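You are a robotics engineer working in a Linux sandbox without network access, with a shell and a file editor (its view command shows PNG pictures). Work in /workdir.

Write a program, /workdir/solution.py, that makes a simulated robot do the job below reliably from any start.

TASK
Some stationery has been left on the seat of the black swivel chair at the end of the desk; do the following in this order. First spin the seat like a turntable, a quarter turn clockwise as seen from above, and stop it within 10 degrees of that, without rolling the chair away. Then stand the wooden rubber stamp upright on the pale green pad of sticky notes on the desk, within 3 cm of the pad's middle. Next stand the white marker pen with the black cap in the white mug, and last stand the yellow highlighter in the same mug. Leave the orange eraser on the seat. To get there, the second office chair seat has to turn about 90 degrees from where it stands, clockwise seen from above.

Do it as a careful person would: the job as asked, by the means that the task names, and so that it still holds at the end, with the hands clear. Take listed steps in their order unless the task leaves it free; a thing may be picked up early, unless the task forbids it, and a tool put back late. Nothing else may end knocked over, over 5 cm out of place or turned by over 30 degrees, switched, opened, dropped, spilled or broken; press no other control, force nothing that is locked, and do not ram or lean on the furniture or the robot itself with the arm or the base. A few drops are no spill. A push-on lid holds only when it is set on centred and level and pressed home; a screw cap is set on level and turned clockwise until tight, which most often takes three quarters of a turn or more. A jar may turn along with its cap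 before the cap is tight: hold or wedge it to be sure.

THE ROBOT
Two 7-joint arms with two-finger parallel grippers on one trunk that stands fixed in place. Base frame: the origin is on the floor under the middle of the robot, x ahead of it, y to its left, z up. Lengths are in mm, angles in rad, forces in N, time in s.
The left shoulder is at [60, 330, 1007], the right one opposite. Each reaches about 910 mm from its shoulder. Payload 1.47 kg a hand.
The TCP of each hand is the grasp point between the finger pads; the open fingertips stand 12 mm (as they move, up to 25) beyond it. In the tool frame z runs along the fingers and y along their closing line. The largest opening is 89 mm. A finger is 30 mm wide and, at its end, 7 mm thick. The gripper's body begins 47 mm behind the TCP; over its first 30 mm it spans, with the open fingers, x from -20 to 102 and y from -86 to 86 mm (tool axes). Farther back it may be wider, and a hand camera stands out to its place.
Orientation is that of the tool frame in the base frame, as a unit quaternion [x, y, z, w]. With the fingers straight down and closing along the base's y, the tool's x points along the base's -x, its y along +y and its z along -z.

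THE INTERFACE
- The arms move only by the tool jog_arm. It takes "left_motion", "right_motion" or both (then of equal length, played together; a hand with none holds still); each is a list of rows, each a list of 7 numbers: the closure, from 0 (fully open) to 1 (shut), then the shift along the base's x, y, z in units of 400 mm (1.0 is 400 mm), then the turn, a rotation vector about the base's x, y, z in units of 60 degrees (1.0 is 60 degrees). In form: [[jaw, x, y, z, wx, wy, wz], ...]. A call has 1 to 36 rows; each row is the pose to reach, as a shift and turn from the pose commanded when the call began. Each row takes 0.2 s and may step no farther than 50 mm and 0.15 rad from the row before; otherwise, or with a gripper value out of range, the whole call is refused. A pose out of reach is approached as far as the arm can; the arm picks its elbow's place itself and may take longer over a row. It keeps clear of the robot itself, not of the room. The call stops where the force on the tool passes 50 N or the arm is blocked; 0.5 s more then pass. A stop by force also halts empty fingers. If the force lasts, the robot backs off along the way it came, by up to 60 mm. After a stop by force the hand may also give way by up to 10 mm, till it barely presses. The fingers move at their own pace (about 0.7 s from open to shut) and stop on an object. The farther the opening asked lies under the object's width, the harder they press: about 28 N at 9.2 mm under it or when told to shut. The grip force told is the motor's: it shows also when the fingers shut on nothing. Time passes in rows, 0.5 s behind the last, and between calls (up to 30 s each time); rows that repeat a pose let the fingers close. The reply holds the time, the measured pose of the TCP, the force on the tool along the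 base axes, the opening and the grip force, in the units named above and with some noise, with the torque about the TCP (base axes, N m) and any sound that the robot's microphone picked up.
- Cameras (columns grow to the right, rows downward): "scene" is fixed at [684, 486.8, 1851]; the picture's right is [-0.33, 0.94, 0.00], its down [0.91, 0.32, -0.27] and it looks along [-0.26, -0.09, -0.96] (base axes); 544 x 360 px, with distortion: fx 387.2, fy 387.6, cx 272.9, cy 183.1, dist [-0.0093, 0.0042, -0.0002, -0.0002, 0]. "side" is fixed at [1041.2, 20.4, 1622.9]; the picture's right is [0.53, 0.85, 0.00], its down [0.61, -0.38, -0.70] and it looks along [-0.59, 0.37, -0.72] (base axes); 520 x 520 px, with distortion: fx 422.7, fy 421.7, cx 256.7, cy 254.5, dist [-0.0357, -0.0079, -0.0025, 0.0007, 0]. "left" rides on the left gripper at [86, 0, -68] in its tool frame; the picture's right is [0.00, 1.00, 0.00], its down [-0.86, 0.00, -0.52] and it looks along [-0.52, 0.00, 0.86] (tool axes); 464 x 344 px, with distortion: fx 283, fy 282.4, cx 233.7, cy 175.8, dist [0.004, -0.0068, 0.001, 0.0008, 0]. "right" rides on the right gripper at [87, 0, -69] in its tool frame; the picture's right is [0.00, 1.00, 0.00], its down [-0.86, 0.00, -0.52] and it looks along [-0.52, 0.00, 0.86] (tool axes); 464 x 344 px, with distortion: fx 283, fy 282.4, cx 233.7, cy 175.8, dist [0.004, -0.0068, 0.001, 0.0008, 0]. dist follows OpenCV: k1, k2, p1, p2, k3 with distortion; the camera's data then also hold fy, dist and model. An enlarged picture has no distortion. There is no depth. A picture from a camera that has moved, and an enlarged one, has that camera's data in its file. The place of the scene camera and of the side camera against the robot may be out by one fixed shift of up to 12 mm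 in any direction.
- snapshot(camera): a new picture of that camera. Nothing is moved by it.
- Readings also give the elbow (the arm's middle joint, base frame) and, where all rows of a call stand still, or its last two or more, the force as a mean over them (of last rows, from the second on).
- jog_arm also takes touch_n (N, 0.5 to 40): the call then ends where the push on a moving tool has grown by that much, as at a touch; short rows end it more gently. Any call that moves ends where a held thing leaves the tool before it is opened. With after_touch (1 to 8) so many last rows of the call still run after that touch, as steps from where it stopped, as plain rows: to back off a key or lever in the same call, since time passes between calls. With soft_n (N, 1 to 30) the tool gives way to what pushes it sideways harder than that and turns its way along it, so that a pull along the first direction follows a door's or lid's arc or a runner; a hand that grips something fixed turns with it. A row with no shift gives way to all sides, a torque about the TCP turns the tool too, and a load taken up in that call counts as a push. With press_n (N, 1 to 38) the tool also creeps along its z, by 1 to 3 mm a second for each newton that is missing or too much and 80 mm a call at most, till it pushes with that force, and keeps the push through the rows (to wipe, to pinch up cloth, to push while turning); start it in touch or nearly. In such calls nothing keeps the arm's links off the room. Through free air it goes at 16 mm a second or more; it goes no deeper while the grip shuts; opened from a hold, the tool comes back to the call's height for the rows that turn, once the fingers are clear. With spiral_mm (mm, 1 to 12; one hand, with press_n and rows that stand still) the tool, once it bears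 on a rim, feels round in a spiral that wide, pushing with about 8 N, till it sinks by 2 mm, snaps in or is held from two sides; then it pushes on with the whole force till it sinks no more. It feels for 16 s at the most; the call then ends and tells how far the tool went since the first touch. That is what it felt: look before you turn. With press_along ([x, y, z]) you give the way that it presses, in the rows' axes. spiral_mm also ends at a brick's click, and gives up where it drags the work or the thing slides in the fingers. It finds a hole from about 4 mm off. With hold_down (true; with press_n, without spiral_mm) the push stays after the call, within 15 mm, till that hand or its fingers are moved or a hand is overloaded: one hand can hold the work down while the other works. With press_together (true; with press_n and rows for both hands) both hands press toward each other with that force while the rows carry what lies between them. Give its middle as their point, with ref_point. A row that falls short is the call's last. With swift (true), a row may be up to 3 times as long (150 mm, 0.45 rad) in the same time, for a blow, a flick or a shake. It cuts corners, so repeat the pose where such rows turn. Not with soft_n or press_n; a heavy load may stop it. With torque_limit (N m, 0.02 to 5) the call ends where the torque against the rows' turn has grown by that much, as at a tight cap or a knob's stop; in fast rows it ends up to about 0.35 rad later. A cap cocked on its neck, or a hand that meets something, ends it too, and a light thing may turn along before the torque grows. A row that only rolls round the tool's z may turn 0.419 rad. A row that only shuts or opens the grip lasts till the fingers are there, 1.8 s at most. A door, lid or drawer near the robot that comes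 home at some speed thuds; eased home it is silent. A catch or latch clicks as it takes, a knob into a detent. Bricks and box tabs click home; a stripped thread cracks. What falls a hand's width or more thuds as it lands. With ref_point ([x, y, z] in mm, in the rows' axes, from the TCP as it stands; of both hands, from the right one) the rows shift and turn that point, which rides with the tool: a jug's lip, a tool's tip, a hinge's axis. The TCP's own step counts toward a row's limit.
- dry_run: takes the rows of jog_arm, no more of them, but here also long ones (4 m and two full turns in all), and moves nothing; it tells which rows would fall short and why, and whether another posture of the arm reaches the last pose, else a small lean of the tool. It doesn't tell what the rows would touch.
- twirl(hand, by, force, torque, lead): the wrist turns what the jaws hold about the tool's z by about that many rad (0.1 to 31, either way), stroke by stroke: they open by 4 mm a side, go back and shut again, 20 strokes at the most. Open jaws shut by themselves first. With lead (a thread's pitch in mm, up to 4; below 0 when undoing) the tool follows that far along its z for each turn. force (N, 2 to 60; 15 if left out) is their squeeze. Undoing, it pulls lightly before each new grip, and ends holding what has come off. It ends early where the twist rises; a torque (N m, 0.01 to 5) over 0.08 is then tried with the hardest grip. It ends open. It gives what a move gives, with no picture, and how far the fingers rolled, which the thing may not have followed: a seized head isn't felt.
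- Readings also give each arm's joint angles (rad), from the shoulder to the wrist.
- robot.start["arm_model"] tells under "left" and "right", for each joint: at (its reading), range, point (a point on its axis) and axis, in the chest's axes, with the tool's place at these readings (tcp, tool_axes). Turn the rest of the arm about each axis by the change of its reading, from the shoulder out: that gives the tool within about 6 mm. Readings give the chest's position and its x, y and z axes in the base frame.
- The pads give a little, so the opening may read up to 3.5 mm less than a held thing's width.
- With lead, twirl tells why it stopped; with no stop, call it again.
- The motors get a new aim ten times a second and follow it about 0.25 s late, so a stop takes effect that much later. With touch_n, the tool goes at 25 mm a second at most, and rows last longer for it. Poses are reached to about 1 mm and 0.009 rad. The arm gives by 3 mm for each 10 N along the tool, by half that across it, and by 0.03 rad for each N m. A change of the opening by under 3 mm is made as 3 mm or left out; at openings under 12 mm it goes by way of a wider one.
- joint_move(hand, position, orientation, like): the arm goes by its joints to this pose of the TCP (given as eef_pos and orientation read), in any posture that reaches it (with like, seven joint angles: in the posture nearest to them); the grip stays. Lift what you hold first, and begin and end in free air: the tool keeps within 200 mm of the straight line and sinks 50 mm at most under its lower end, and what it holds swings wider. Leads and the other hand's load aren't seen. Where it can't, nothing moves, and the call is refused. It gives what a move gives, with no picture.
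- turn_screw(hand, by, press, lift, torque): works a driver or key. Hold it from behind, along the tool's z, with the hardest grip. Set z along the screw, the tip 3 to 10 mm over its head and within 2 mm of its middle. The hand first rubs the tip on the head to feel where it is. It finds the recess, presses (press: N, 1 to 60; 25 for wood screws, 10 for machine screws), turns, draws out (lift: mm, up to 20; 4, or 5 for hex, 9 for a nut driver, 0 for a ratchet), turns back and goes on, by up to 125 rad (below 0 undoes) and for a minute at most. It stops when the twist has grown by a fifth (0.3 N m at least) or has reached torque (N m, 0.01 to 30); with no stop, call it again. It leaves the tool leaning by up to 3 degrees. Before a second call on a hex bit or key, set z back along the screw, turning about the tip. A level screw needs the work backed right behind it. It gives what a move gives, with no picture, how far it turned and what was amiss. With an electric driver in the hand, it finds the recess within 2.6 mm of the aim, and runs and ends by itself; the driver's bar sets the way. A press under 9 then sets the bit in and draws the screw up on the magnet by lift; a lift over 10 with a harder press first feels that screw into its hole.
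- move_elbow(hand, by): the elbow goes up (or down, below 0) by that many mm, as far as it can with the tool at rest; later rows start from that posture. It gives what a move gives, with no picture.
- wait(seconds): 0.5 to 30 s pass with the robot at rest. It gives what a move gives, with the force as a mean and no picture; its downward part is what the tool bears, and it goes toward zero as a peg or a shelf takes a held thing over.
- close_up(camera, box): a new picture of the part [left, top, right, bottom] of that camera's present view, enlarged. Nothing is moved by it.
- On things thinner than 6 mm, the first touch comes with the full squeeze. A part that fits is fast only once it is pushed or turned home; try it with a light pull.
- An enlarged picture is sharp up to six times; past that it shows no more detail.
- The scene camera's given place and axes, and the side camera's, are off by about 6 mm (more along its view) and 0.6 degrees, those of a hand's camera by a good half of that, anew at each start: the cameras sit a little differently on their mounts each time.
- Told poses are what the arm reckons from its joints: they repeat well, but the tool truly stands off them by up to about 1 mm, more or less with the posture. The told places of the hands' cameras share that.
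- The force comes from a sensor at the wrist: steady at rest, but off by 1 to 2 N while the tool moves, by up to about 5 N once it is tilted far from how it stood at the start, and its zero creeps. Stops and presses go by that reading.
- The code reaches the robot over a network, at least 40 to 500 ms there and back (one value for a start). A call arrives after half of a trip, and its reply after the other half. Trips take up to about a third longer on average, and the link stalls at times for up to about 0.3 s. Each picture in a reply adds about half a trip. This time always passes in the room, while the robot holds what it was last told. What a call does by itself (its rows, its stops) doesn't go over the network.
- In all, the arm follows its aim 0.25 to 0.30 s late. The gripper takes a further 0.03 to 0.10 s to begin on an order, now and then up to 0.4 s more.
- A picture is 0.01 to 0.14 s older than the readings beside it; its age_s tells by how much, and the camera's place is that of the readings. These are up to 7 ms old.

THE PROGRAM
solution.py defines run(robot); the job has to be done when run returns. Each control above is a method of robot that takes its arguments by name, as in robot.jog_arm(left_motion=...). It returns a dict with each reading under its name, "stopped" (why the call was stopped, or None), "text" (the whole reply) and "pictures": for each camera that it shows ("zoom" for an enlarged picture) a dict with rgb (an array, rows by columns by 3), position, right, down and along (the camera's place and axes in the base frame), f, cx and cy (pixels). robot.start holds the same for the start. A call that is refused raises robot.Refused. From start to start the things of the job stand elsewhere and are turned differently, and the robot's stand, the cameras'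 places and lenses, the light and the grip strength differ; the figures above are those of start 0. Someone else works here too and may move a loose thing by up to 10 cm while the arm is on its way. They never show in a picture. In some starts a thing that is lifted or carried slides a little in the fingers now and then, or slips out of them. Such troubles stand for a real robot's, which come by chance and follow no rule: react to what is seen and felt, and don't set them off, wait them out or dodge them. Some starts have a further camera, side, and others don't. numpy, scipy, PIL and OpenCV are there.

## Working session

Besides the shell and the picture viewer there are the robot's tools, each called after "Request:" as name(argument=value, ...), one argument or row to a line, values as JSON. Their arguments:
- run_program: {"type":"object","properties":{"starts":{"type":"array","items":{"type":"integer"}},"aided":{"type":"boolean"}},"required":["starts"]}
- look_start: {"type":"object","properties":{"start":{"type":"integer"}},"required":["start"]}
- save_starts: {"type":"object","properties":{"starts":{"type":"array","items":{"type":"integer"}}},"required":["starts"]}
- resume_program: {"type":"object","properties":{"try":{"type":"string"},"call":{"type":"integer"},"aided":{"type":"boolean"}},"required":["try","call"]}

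Start 0 reads:
time: 0.0
left_eef_pos: [444.8, 489.0, 1201.0]
left_orientation: [0.001, 1.0, 0.0, -0.001]
left_force: [0.0, 0.0, 0.0]
left_wrist_torque: [0.0, 0.0, 0.0]
left_opening: 88.8
left_grasp_force: 0.0
left_joint angles: [-0.614, -0.112, 0.201, 1.48, 0.023, 1.772, 2.728]
left_elbow: [81.2, 331.9, 1304.0]
right_eef_pos: [318.6, 31.3, 1176.9]
right_orientation: [0.0, 1.0, 0.0, 0.0]
right_force: [0.0, 0.0, 0.0]
right_wrist_torque: [0.0, 0.0, 0.0]
right_opening: 88.8
right_grasp_force: 0.0
right_joint angles: [0.864, -0.045, 0.082, 1.485, 0.003, 1.702, -2.196]
right_elbow: [82.1, -297.9, 1301.9]
chest position: [0.2, -0.0, 1007.0]
chest axes: [[1.0, -0.0002, 0.0], [0.0002, 1.0, 0.0], [0.0, 0.0, 1.0]]
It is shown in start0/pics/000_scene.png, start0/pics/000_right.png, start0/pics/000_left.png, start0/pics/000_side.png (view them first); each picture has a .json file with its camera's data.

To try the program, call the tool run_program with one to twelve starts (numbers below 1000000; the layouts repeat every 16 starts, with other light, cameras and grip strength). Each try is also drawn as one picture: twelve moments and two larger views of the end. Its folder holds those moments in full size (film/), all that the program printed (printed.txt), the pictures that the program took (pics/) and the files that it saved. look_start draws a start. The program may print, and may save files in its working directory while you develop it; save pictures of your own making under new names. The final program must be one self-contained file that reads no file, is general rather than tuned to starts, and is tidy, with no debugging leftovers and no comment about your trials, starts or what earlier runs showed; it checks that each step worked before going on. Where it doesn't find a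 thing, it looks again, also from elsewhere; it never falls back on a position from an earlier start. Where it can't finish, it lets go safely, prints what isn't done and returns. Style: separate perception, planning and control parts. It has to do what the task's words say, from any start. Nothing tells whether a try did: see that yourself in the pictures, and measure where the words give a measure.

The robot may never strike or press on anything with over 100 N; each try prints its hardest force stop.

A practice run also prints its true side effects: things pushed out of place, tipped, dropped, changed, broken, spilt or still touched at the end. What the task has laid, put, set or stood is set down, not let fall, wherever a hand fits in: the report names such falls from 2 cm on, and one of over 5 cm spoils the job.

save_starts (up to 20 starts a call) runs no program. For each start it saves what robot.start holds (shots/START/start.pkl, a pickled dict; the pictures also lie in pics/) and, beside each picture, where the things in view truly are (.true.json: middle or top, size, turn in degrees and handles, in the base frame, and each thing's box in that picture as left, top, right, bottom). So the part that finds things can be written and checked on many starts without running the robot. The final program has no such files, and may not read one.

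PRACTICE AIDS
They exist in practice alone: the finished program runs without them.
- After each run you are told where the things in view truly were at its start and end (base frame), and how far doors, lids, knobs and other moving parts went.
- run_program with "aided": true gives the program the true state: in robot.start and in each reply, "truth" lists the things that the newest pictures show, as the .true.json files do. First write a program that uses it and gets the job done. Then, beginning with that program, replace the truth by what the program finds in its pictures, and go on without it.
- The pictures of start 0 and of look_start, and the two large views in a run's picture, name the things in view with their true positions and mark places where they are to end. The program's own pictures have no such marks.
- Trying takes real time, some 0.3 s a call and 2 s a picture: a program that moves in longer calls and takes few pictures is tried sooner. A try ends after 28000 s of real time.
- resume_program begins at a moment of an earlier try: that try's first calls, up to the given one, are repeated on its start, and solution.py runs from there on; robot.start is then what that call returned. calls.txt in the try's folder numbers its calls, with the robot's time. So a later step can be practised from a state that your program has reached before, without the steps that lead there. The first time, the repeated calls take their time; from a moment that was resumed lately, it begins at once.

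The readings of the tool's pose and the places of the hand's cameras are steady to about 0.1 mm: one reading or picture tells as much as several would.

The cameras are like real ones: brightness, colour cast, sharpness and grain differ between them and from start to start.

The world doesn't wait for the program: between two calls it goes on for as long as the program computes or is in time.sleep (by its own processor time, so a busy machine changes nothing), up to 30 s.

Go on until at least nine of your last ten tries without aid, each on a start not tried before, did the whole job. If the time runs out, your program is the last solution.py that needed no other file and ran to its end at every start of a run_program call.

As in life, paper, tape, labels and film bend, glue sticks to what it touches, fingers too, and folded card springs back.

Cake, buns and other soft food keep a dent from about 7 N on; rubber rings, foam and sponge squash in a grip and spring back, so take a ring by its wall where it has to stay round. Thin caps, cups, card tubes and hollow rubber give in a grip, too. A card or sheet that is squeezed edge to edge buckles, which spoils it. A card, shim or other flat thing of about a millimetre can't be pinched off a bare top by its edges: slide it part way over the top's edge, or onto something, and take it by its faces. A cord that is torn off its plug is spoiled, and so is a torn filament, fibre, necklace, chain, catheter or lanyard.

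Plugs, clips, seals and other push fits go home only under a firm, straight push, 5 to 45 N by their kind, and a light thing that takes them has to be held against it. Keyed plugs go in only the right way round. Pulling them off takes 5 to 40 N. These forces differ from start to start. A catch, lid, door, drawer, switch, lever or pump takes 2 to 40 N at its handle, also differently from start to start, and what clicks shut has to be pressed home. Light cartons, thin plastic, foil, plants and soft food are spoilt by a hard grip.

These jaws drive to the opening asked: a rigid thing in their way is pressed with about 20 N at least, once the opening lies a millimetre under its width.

```bash
cd /workdir; ls -laR . | head -50; nproc; free -g; python3 -c "import cv2, scipy, numpy, sys; print(cv2.__version__, scipy.__version__, numpy.__version__, sys.version)"; pip list 2>/dev/null
```

```text
.:
total 16
drwxr-xr-x  4 agent agent 4096 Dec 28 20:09 .
drwxr-xr-x 22 root  root  4096 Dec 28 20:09 ..
drwxr-xr-x  2 agent agent 4096 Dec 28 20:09 pics
drwxr-xr-x  3 agent agent 4096 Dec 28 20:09 start0

./pics:
total 8
drwxr-xr-x 2 agent agent 4096 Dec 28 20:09 .
drwxr-xr-x 4 agent agent 4096 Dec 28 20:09 ..

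./start0:
total 12
drwxr-xr-x 3 agent agent 4096 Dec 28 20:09 .
drwxr-xr-x 4 agent agent 4096 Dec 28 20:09 ..
drwxr-xr-x 2 agent agent 4096 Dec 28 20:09 pics

./start0/pics:
total 988
drwxr-xr-x 2 agent agent   4096 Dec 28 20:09 .
drwxr-xr-x 3 agent agent   4096 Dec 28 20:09 ..
-rw-r--r-- 1 agent agent    270 Jan  1  1970 000_left.json
-rw-r--r-- 1 agent agent 187319 Jan  1  1970 000_left.png
-rw-r--r-- 1 agent agent    270 Jan  1  1970 000_right.json
-rw-r--r-- 1 agent agent 192300 Jan  1  1970 000_right.png
-rw-r--r-- 1 agent agent    275 Jan  1  1970 000_scene.json
-rw-r--r-- 1 agent agent 260198 Jan  1  1970 000_scene.png
-rw-r--r-- 1 agent agent    274 Jan  1  1970 000_side.json
-rw-r--r-- 1 agent agent 342032 Jan  1  1970 000_side.png
2
               total        used        free      shared  buff/cache   available
Mem:               3           0           3           0           0           3
Swap:              0           0           0
4.12.0 1.16.1 2.3.5 3.13.15 (main, Aug  5 2026, 12:25:43) [GCC 15.3.0]
```

View /workdir/start0/pics/000_scene.png

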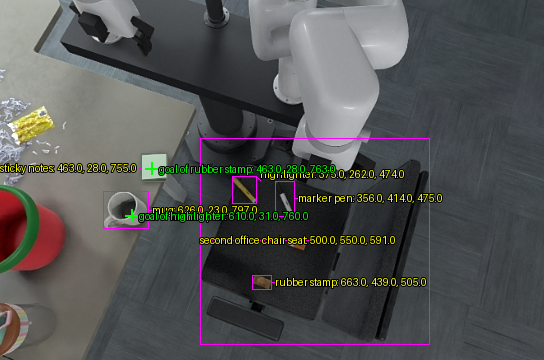

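View /workdir/start0/pics/000_side.png

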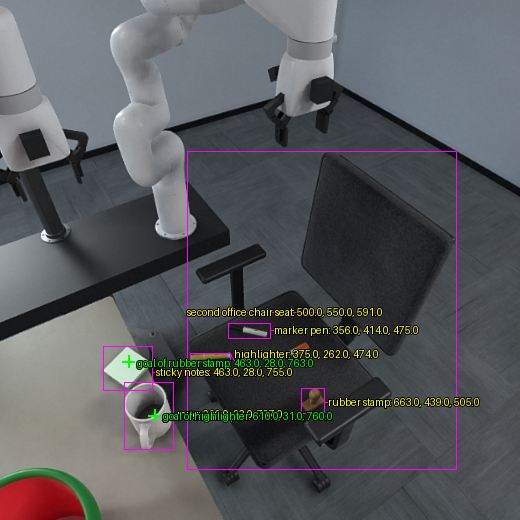

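View /workdir/start0/pics/000_left.png

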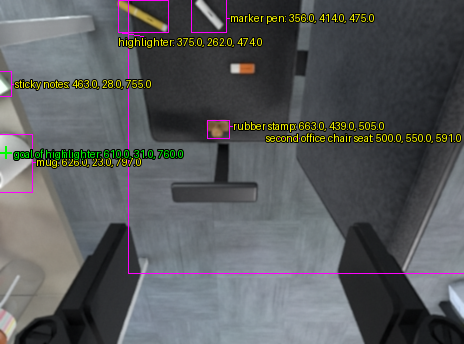

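View /workdir/start0/pics/000_right.png

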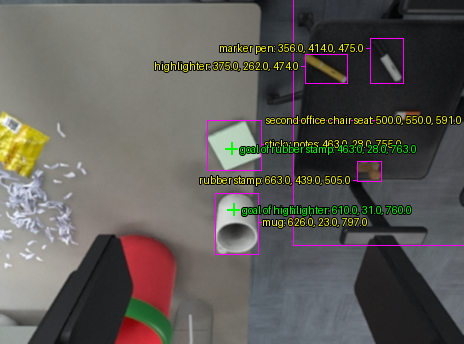

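Request:
save_starts(
  starts=[0,1,2,3,4,5,6,7,8,9,10,11,12,13,14,15],
)

```text
shots/0: start.pkl, pics/000_scene.true.json, pics/000_right.true.json, pics/000_left.true.json, pics/000_side.true.json
shots/1: start.pkl, pics/000_scene.true.json, pics/000_right.true.json, pics/000_left.true.json, pics/000_side.true.json
shots/2: start.pkl, pics/000_scene.true.json, pics/000_right.true.json, pics/000_left.true.json, pics/000_side.true.json
shots/3: start.pkl, pics/000_scene.true.json, pics/000_right.true.json, pics/000_left.true.json, pics/000_side.true.json
shots/4: start.pkl, pics/000_scene.true.json, pics/000_right.true.json, pics/000_left.true.json, pics/000_side.true.json
shots/5: start.pkl, pics/000_scene.true.json, pics/000_right.true.json, pics/000_left.true.json, pics/000_side.true.json
shots/6: start.pkl, pics/000_scene.true.json, pics/000_right.true.json, pics/000_left.true.json, pics/000_side.true.json
shots/7: start.pkl, pics/000_scene.true.json, pics/000_right.true.json, pics/000_left.true.json, pics/000_side.true.json
shots/8: start.pkl, pics/000_scene.true.json, pics/000_right.true.json, pics/000_left.true.json, pics/000_side.true.json
shots/9: start.pkl, pics/000_scene.true.json, pics/000_right.true.json, pics/000_left.true.json, pics/000_side.true.json
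shots/10: start.pkl, pics/000_scene.true.json, pics/000_right.true.json, pics/000_left.true.json, pics/000_side.true.json
shots/11: start.pkl, pics/000_scene.true.json, pics/000_right.true.json, pics/000_left.true.json, pics/000_side.true.json
shots/12: start.pkl, pics/000_scene.true.json, pics/000_right.true.json, pics/000_left.true.json, pics/000_side.true.json
shots/13: start.pkl, pics/000_scene.true.json, pics/000_right.true.json, pics/000_left.true.json, pics/000_side.true.json
shots/14: start.pkl, pics/000_scene.true.json, pics/000_right.true.json, pics/000_left.true.json, pics/000_side.true.json
shots/15: start.pkl, pics/000_scene.true.json, pics/000_right.true.json, pics/000_left.true.json, pics/000_side.true.json
```

```bash
cd /workdir; cat start0/pics/*.json; ls -R shots | head -40; ls pics | head
```

```text
{"position": [358.3, 489.1, 1270.7], "right": [0.0016, 1.0, 0.0001], "down": [0.8565, -0.0015, 0.5161], "along": [0.5161, -0.0007, -0.8565], "f": 283.0, "cx": 233.7, "cy": 175.8, "fy": 282.4, "dist": [0.004, -0.0068, 0.001, 0.0008, 0], "model": "radial", "age_s": 0.038}{"position": [232.1, 31.1, 1245.8], "right": [-0.0002, 1.0, -0.0004], "down": [0.8558, 0.0003, 0.5172], "along": [0.5172, -0.0003, -0.8558], "f": 283.0, "cx": 233.7, "cy": 175.8, "fy": 282.4, "dist": [0.004, -0.0068, 0.001, 0.0008, 0], "model": "radial", "age_s": 0.052}{"position": [684.0, 486.8, 1851.0], "right": [-0.3316, 0.9434, 0.0], "down": [0.9073, 0.3189, -0.274], "along": [-0.2585, -0.0908, -0.9617], "f": 387.2, "cx": 272.9, "cy": 183.1, "fy": 387.6, "dist": [-0.0093, 0.0042, -0.0002, -0.0002, 0], "model": "radial", "age_s": 0.086}{"position": [1041.2, 20.4, 1622.9], "right": [0.5253, 0.8509, 0.0], "down": [0.6088, -0.3759, -0.6986], "along": [-0.5944, 0.367, -0.7155], "f": 422.7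, "cx": 256.7, "cy": 254.5, "fy": 421.7, "dist": [-0.0357, -0.0079, -0.0025, 0.0007, 0], "model": "radial", "age_s": 0.043}shots:
0
1
10
11
12
13
14
15
2
3
4
5
6
7
8
9

shots/0:
pics
start.pkl

shots/0/pics:
000_left.json
000_left.png
000_left.true.json
000_right.json
000_right.png
000_right.true.json
000_scene.json
000_scene.png
000_scene.true.json
000_side.json
000_side.png
000_side.true.json

shots/1:
pics
start.pkl
```

```bash
cd /workdir; cat shots/0/pics/*.true.json; python3 -c "
import pickle,pprint
d=pickle.load(open('shots/0/start.pkl','rb'))
for k,v in d.items():
    if k=='pictures':
        for c,p in v.items():
            print(c,{kk:(vv if kk!='rgb' else vv.shape) for kk,vv in p.items()})
    else:
        print(k,':',v)
"
```

```text
{"time_s": 0.0, "things": [{"name": "second office chair seat", "centre": [500.0, 550.0, 591.0], "handles": [[500.0, 709.0, 1009.0]], "moves": "turns", "axis": [0.0, 0.0, 1.0], "pivot": [500.0, 450.0, 360.0], "now": 90.0, "shut_open": [0.0, 90.0], "box": [128, -1, 471, 273]}, {"name": "rubber stamp", "centre": [663.0, 439.0, 505.0], "size": [62.0, 32.0, 78.0], "yaw": -90.0, "tilt": 0, "foot_top_z": [466.0, 544.0], "handles": [[663.0, 439.0, 527.0]], "box": [207, 120, 229, 138]}, {"name": "sticky notes", "centre": [463.0, 28.0, 755.0], "size": [76.0, 76.0, 10.0], "yaw": 25.0, "tilt": 0, "foot_top_z": [750.0, 760.0], "box": [-2, 71, 11, 96]}, {"name": "marker pen", "centre": [356.0, 414.0, 475.0], "size": [135.0, 20.0, 18.0], "yaw": -136.0, "tilt": 0, "foot_top_z": [466.0, 484.0], "box": [191, -1, 226, 32]}, {"name": "mug", "centre": [626.0, 23.0, 797.0], "size": [116.0, 78.0, 95.0], "yaw": -27.0, "tilt": 0, "foot_top_z": [750.0, 845.0], "handles": [[674.0, -2.0, 805.0]], "box": [-3, 134, 32, 192]}, {"name": "highlighter", "centre":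 [375.0, 262.0, 474.0], "size": [122.0, 17.0, 17.0], "yaw": -118.0, "tilt": 0, "foot_top_z": [466.0, 483.0], "box": [118, 0, 168, 32]}]}{"time_s": 0.0, "things": [{"name": "second office chair seat", "centre": [500.0, 550.0, 591.0], "handles": [[500.0, 709.0, 1009.0]], "moves": "turns", "axis": [0.0, 0.0, 1.0], "pivot": [500.0, 450.0, 360.0], "now": 90.0, "shut_open": [0.0, 90.0], "box": [293, -1, 471, 245]}, {"name": "rubber stamp", "centre": [663.0, 439.0, 505.0], "size": [62.0, 32.0, 78.0], "yaw": -90.0, "tilt": 0, "foot_top_z": [466.0, 544.0], "handles": [[663.0, 439.0, 527.0]], "box": [357, 161, 381, 181]}, {"name": "sticky notes", "centre": [463.0, 28.0, 755.0], "size": [76.0, 76.0, 10.0], "yaw": 25.0, "tilt": 0, "foot_top_z": [750.0, 760.0], "box": [207, 120, 261, 170]}, {"name": "marker pen", "centre": [356.0, 414.0, 475.0], "size": [135.0, 20.0, 18.0], "yaw": -136.0, "tilt": 0, "foot_top_z": [466.0, 484.0], "box": [370, 38, 403, 83]}, {"name": "mug", "centre": [626.0, 23.0, 797.0], "size": [116.0, 78.0, 95.0], "yaw": -27.0, "tilt": 0, "foot_top_z": [750.0, 845.0], "handles": [[674.0, -2.0, 805.0]], "box": [215, 193, 258, 254]}, {"name": "highlighter", "centre": [375.0, 262.0, 474.0], "size": [122.0, 17.0, 17.0], "yaw": -118.0, "tilt": 0, "foot_top_z": [466.0, 483.0], "box": [305, 54, 347, 83]}]}{"time_s": 0.0, "things": [{"name": "second office chair seat", "centre": [500.0, 550.0, 591.0], "handles": [[500.0, 709.0, 1009.0]], "moves": "turns", "axis": [0.0, 0.0, 1.0], "pivot": [500.0, 450.0, 360.0], "now": 90.0, "shut_open": [0.0, 90.0], "box": [200, 138, 429, 344]}, {"name": "rubber stamp", "centre": [663.0, 439.0, 505.0], "size": [62.0, 32.0, 78.0], "yaw": -90.0, "tilt": 0, "foot_top_z": [466.0, 544.0], "handles": [[663.0, 439.0, 527.0]], "box": [252, 275, 271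, 289]}, {"name": "sticky notes", "centre": [463.0, 28.0, 755.0], "size": [76.0, 76.0, 10.0], "yaw": 25.0, "tilt": 0, "foot_top_z": [750.0, 760.0], "box": [141, 153, 167, 181]}, {"name": "marker pen", "centre": [356.0, 414.0, 475.0], "size": [135.0, 20.0, 18.0], "yaw": -136.0, "tilt": 0, "foot_top_z": [466.0, 484.0], "box": [275, 181, 294, 216]}, {"name": "mug", "centre": [626.0, 23.0, 797.0], "size": [116.0, 78.0, 95.0], "yaw": -27.0, "tilt": 0, "foot_top_z": [750.0, 845.0], "handles": [[674.0, -2.0, 805.0]], "box": [103, 191, 148, 228]}, {"name": "highlighter", "centre": [375.0, 262.0, 474.0], "size": [122.0, 17.0, 17.0], "yaw": -118.0, "tilt": 0, "foot_top_z": [466.0, 483.0], "box": [232, 176, 256, 203]}]}{"time_s": 0.0, "things": [{"name": "second office chair seat", "centre": [500.0, 550.0, 591.0], "handles": [[500.0, 709.0, 1009.0]], "moves": "turns", "axis": [0.0, 0.0, 1.0], "pivot": [500.0, 450.0, 360.0], "now": 90.0, "shut_open": [0.0, 90.0], "box": [187, 151, 456, 469]}, {"name": "rubber stamp", "centre": [663.0, 439.0, 505.0], "size": [62.0, 32.0, 78.0], "yaw": -90.0, "tilt": 0, "foot_top_z": [466.0, 544.0], "handles": [[663.0, 439.0, 527.0]], "box": [301, 388, 324, 413]}, {"name": "sticky notes", "centre": [463.0, 28.0, 755.0], "size": [76.0, 76.0, 10.0], "yaw": 25.0, "tilt": 0, "foot_top_z": [750.0, 760.0], "box": [103, 346, 152, 390]}, {"name": "marker pen", "centre": [356.0, 414.0, 475.0], "size": [135.0, 20.0, 18.0], "yaw": -136.0, "tilt": 0, "foot_top_z": [466.0, 484.0], "box": [228, 323, 270, 338]}, {"name": "mug", "centre": [626.0, 23.0, 797.0], "size": [116.0, 78.0, 95.0], "yaw": -27.0, "tilt": 0, "foot_top_z": [750.0, 845.0], "handles": [[674.0, -2.0, 805.0]], "box": [124, 382, 173, 449]}, {"name": "highlighter", "centre": [375.0, 262.0, 474.0], "size":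 [122.0, 17.0, 17.0], "yaw": -118.0, "tilt": 0, "foot_top_z": [466.0, 483.0], "box": [190, 353, 230, 361]}]}stopped : None
text : time: 0.0
left_eef_pos: [444.8, 489.0, 1201.0]
left_orientation: [0.001, 1.0, 0.0, -0.001]
left_force: [0.0, 0.0, 0.0]
left_wrist_torque: [0.0, 0.0, 0.0]
left_opening: 88.8
left_grasp_force: 0.0
left_joint angles: [-0.614, -0.112, 0.201, 1.48, 0.023, 1.772, 2.728]
left_elbow: [81.2, 331.9, 1304.0]
right_eef_pos: [318.6, 31.3, 1176.9]
right_orientation: [0.0, 1.0, 0.0, 0.0]
right_force: [0.0, 0.0, 0.0]
right_wrist_torque: [0.0, 0.0, 0.0]
right_opening: 88.8
right_grasp_force: 0.0
right_joint angles: [0.864, -0.045, 0.082, 1.485, 0.003, 1.702, -2.196]
right_elbow: [82.1, -297.9, 1301.9]
chest position: [0.2, -0.0, 1007.0]
chest axes: [[1.0, -0.0002, 0.0], [0.0002, 1.0, 0.0], [0.0, 0.0, 1.0]]
time : 0.0
left_eef_pos : [444.8, 489.0, 1201.0]
left_orientation : [0.001, 1.0, 0.0, -0.001]
left_force : [0.0, 0.0, 0.0]
left_wrist_torque : [0.0, 0.0, 0.0]
left_opening : 88.8
left_grasp_force : 0.0
left_joint angles : [-0.614, -0.112, 0.201, 1.48, 0.023, 1.772, 2.728]
left_elbow : [81.2, 331.9, 1304.0]
right_eef_pos : [318.6, 31.3, 1176.9]
right_orientation : [0.0, 1.0, 0.0, 0.0]
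right_force : [0.0, 0.0, 0.0]
right_wrist_torque : [0.0, 0.0, 0.0]
right_opening : 88.8
right_grasp_force : 0.0
right_joint angles : [0.864, -0.045, 0.082, 1.485, 0.003, 1.702, -2.196]
right_elbow : [82.1, -297.9, 1301.9]
chest position : [0.2, -0.0, 1007.0]
chest axes : [[1.0, -0.0002, 0.0], [0.0002, 1.0, 0.0], [0.0, 0.0, 1.0]]
scene {'position': array([ 684. ,  486.8, 1851. ]), 'right': array([-0.3316,  0.9434,  0.    ]), 'down': array([ 0.9073,  0.3189, -0.274 ]), 'along': array([-0.2585, -0.0908, -0.9617]), 'f': 387.2, 'cx': 272.9, 'cy': 183.1, 'fy': 387.6, 'dist': array([-0.0093,  0.0042, -0.0002, -0.0002,  0.    ]), 'model': 'radial', 'age_s': 0.086, 'rgb': (360, 544, 3)}
right {'position': array([ 232.1,   31.1, 1245.8]), 'right': array([-2.e-04,  1.e+00, -4.e-04]), 'down': array([8.558e-01, 3.000e-04, 5.172e-01]), 'along': array([ 5.172e-01, -3.000e-04, -8.558e-01]), 'f': 283.0, 'cx': 233.7, 'cy': 175.8, 'fy': 282.4, 'dist': array([ 0.004 , -0.0068,  0.001 ,  0.0008,  0.    ]), 'model': 'radial', 'age_s': 0.052, 'rgb': (344, 464, 3)}
left {'position': array([ 358.3,  489.1, 1270.7]), 'right': array([1.6e-03, 1.0e+00, 1.0e-04]), 'down': array([ 0.8565, -0.0015,  0.5161]), 'along': array([ 5.161e-01, -7.000e-04, -8.565e-01]), 'f': 283.0, 'cx': 233.7, 'cy': 175.8, 'fy': 282.4, 'dist': array([ 0.004 , -0.0068,  0.001 ,  0.0008,  0.    ]), 'model': 'radial', 'age_s': 0.038, 'rgb': (344, 464, 3)}
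side {'position': array([1041.2,   20.4, 1622.9]), 'right': array([0.5253, 0.8509, 0.    ]), 'down': array([ 0.6088, -0.3759, -0.6986]), 'along': array([-0.5944,  0.367 , -0.7155]), 'f': 422.7, 'cx': 256.7, 'cy': 254.5, 'fy': 421.7, 'dist': array([-0.0357, -0.0079, -0.0025,  0.0007,  0.    ]), 'model': 'radial', 'age_s': 0.043, 'rgb': (520, 520, 3)}
arm_model : {'left': {'at': [-0.61488, -0.11118, 0.20036, 1.47934, 0.02199, 1.77221, 2.7283], 'range': [[-3.05433, 3.05433], [-2.02458, 2.05949], [-3.05433, 3.05433], [-0.05236, 3.15905], [-3.05433, 3.05433], [-1.65806, 3.10669], [-3.05433, 3.05433]], 'point': [[60.0, 330.0, 0.0], [60.0, 330.0, 0.0], [33.4, 311.2, 291.2], [81.2, 332.2, 296.9], [375.5, 458.6, 441.0], [375.5, 458.6, 441.0], [445.0, 489.0, 343.9]], 'axis': [[0.0, 0.0, -1.0], [-0.5768, 0.8169, 0.0], [0.0907, 0.064, -0.9938], [-0.4037, 0.9146, 0.0221], [-0.8983, -0.3917, -0.199], [-0.3998, 0.9166, 0.0005], [0.0012, -0.0001, 1.0]], 'slides': [False, False, False, False, False, False, False], 'tcp': [444.8, 489.0, 194.1], 'tool_axes': [[-1.0, 0.0019, 0.0012], [0.0019, 1.0, 0.0001], [-0.0012, 0.0001, -1.0]]}, 'right': {'at': [0.86411, -0.04555, 0.08238, 1.48562, 0.00349, 1.70187, -2.1951], 'range': [[-3.05433, 3.05433], [-2.02458, 2.05949], [-3.05433, 3.05433], [-0.05236, 3.15905], [-3.05433, 3.05433], [-1.65806, 3.10669], [-3.05433, 3.05433]], 'point': [[60.0, -330.0, 0.0], [60.0, -330.0, 0.0], [51.3, -340.2, 292.7], [82.0, -297.6, 295.1], [274.3, -30.0, 416.5], [274.3, -30.0, 416.5], [318.7, 31.6, 319.5]], 'axis': [[0.0, 0.0, 1.0], [-0.7605, 0.6494, 0.0], [-0.0296, -0.0347, 0.999], [-0.8112, 0.5847, -0.0037], [0.5793, 0.8046, 0.1302], [-0.8115, 0.5843, -0.0003], [0.0, -0.0005, -1.0]], 'slides': [False, False, False, False, False, False, False], 'tcp': [318.7, 31.5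, 169.7], 'tool_axes': [[-1.0, -0.0002, 0.0], [-0.0002, 1.0, -0.0005], [0.0, -0.0005, -1.0]]}}
```

```bash
cd /workdir; mkdir -p my; cat > my/mont.py <<'E'
import sys,cv2,numpy as np
def mont(files,out,cols=4,scale=1.0,labels=None):
    ims=[cv2.imread(f) if isinstance(f,str) else f for f in files]
    ims=[cv2.resize(i,None,fx=scale,fy=scale,interpolation=cv2.INTER_AREA if scale<1 else cv2.INTER_CUBIC) if i is not None else np.zeros((10,10,3),np.uint8) for i in ims]
    h=max(i.shape[0] for i in ims);w=max(i.shape[1] for i in ims)
    rows=(len(ims)+cols-1)//cols
    M=np.zeros((rows*h,cols*w,3),np.uint8)
    for k,i in enumerate(ims):
        r,c=divmod(k,cols)
        M[r*h:r*h+i.shape[0],c*w:c*w+i.shape[1]]=i
        l=labels[k] if labels else (files[k][-28:] if isinstance(files[k],str) else str(k))
        cv2.putText(M,l,(c*w+3,r*h+14),0,0.45,(0,255,255),1)
    cv2.imwrite(out,M)
if __name__=='__main__':
    mont(sys.argv[4:],sys.argv[1],int(sys.argv[2]),float(sys.argv[3]))
E
python3 my/mont.py my/m1.png 3 1 shots/{0..8}/pics/000_scene.png
python3 my/mont.py my/m2.png 3 1 shots/{9..15}/pics/000_scene.png
```

```text
(no output)
```

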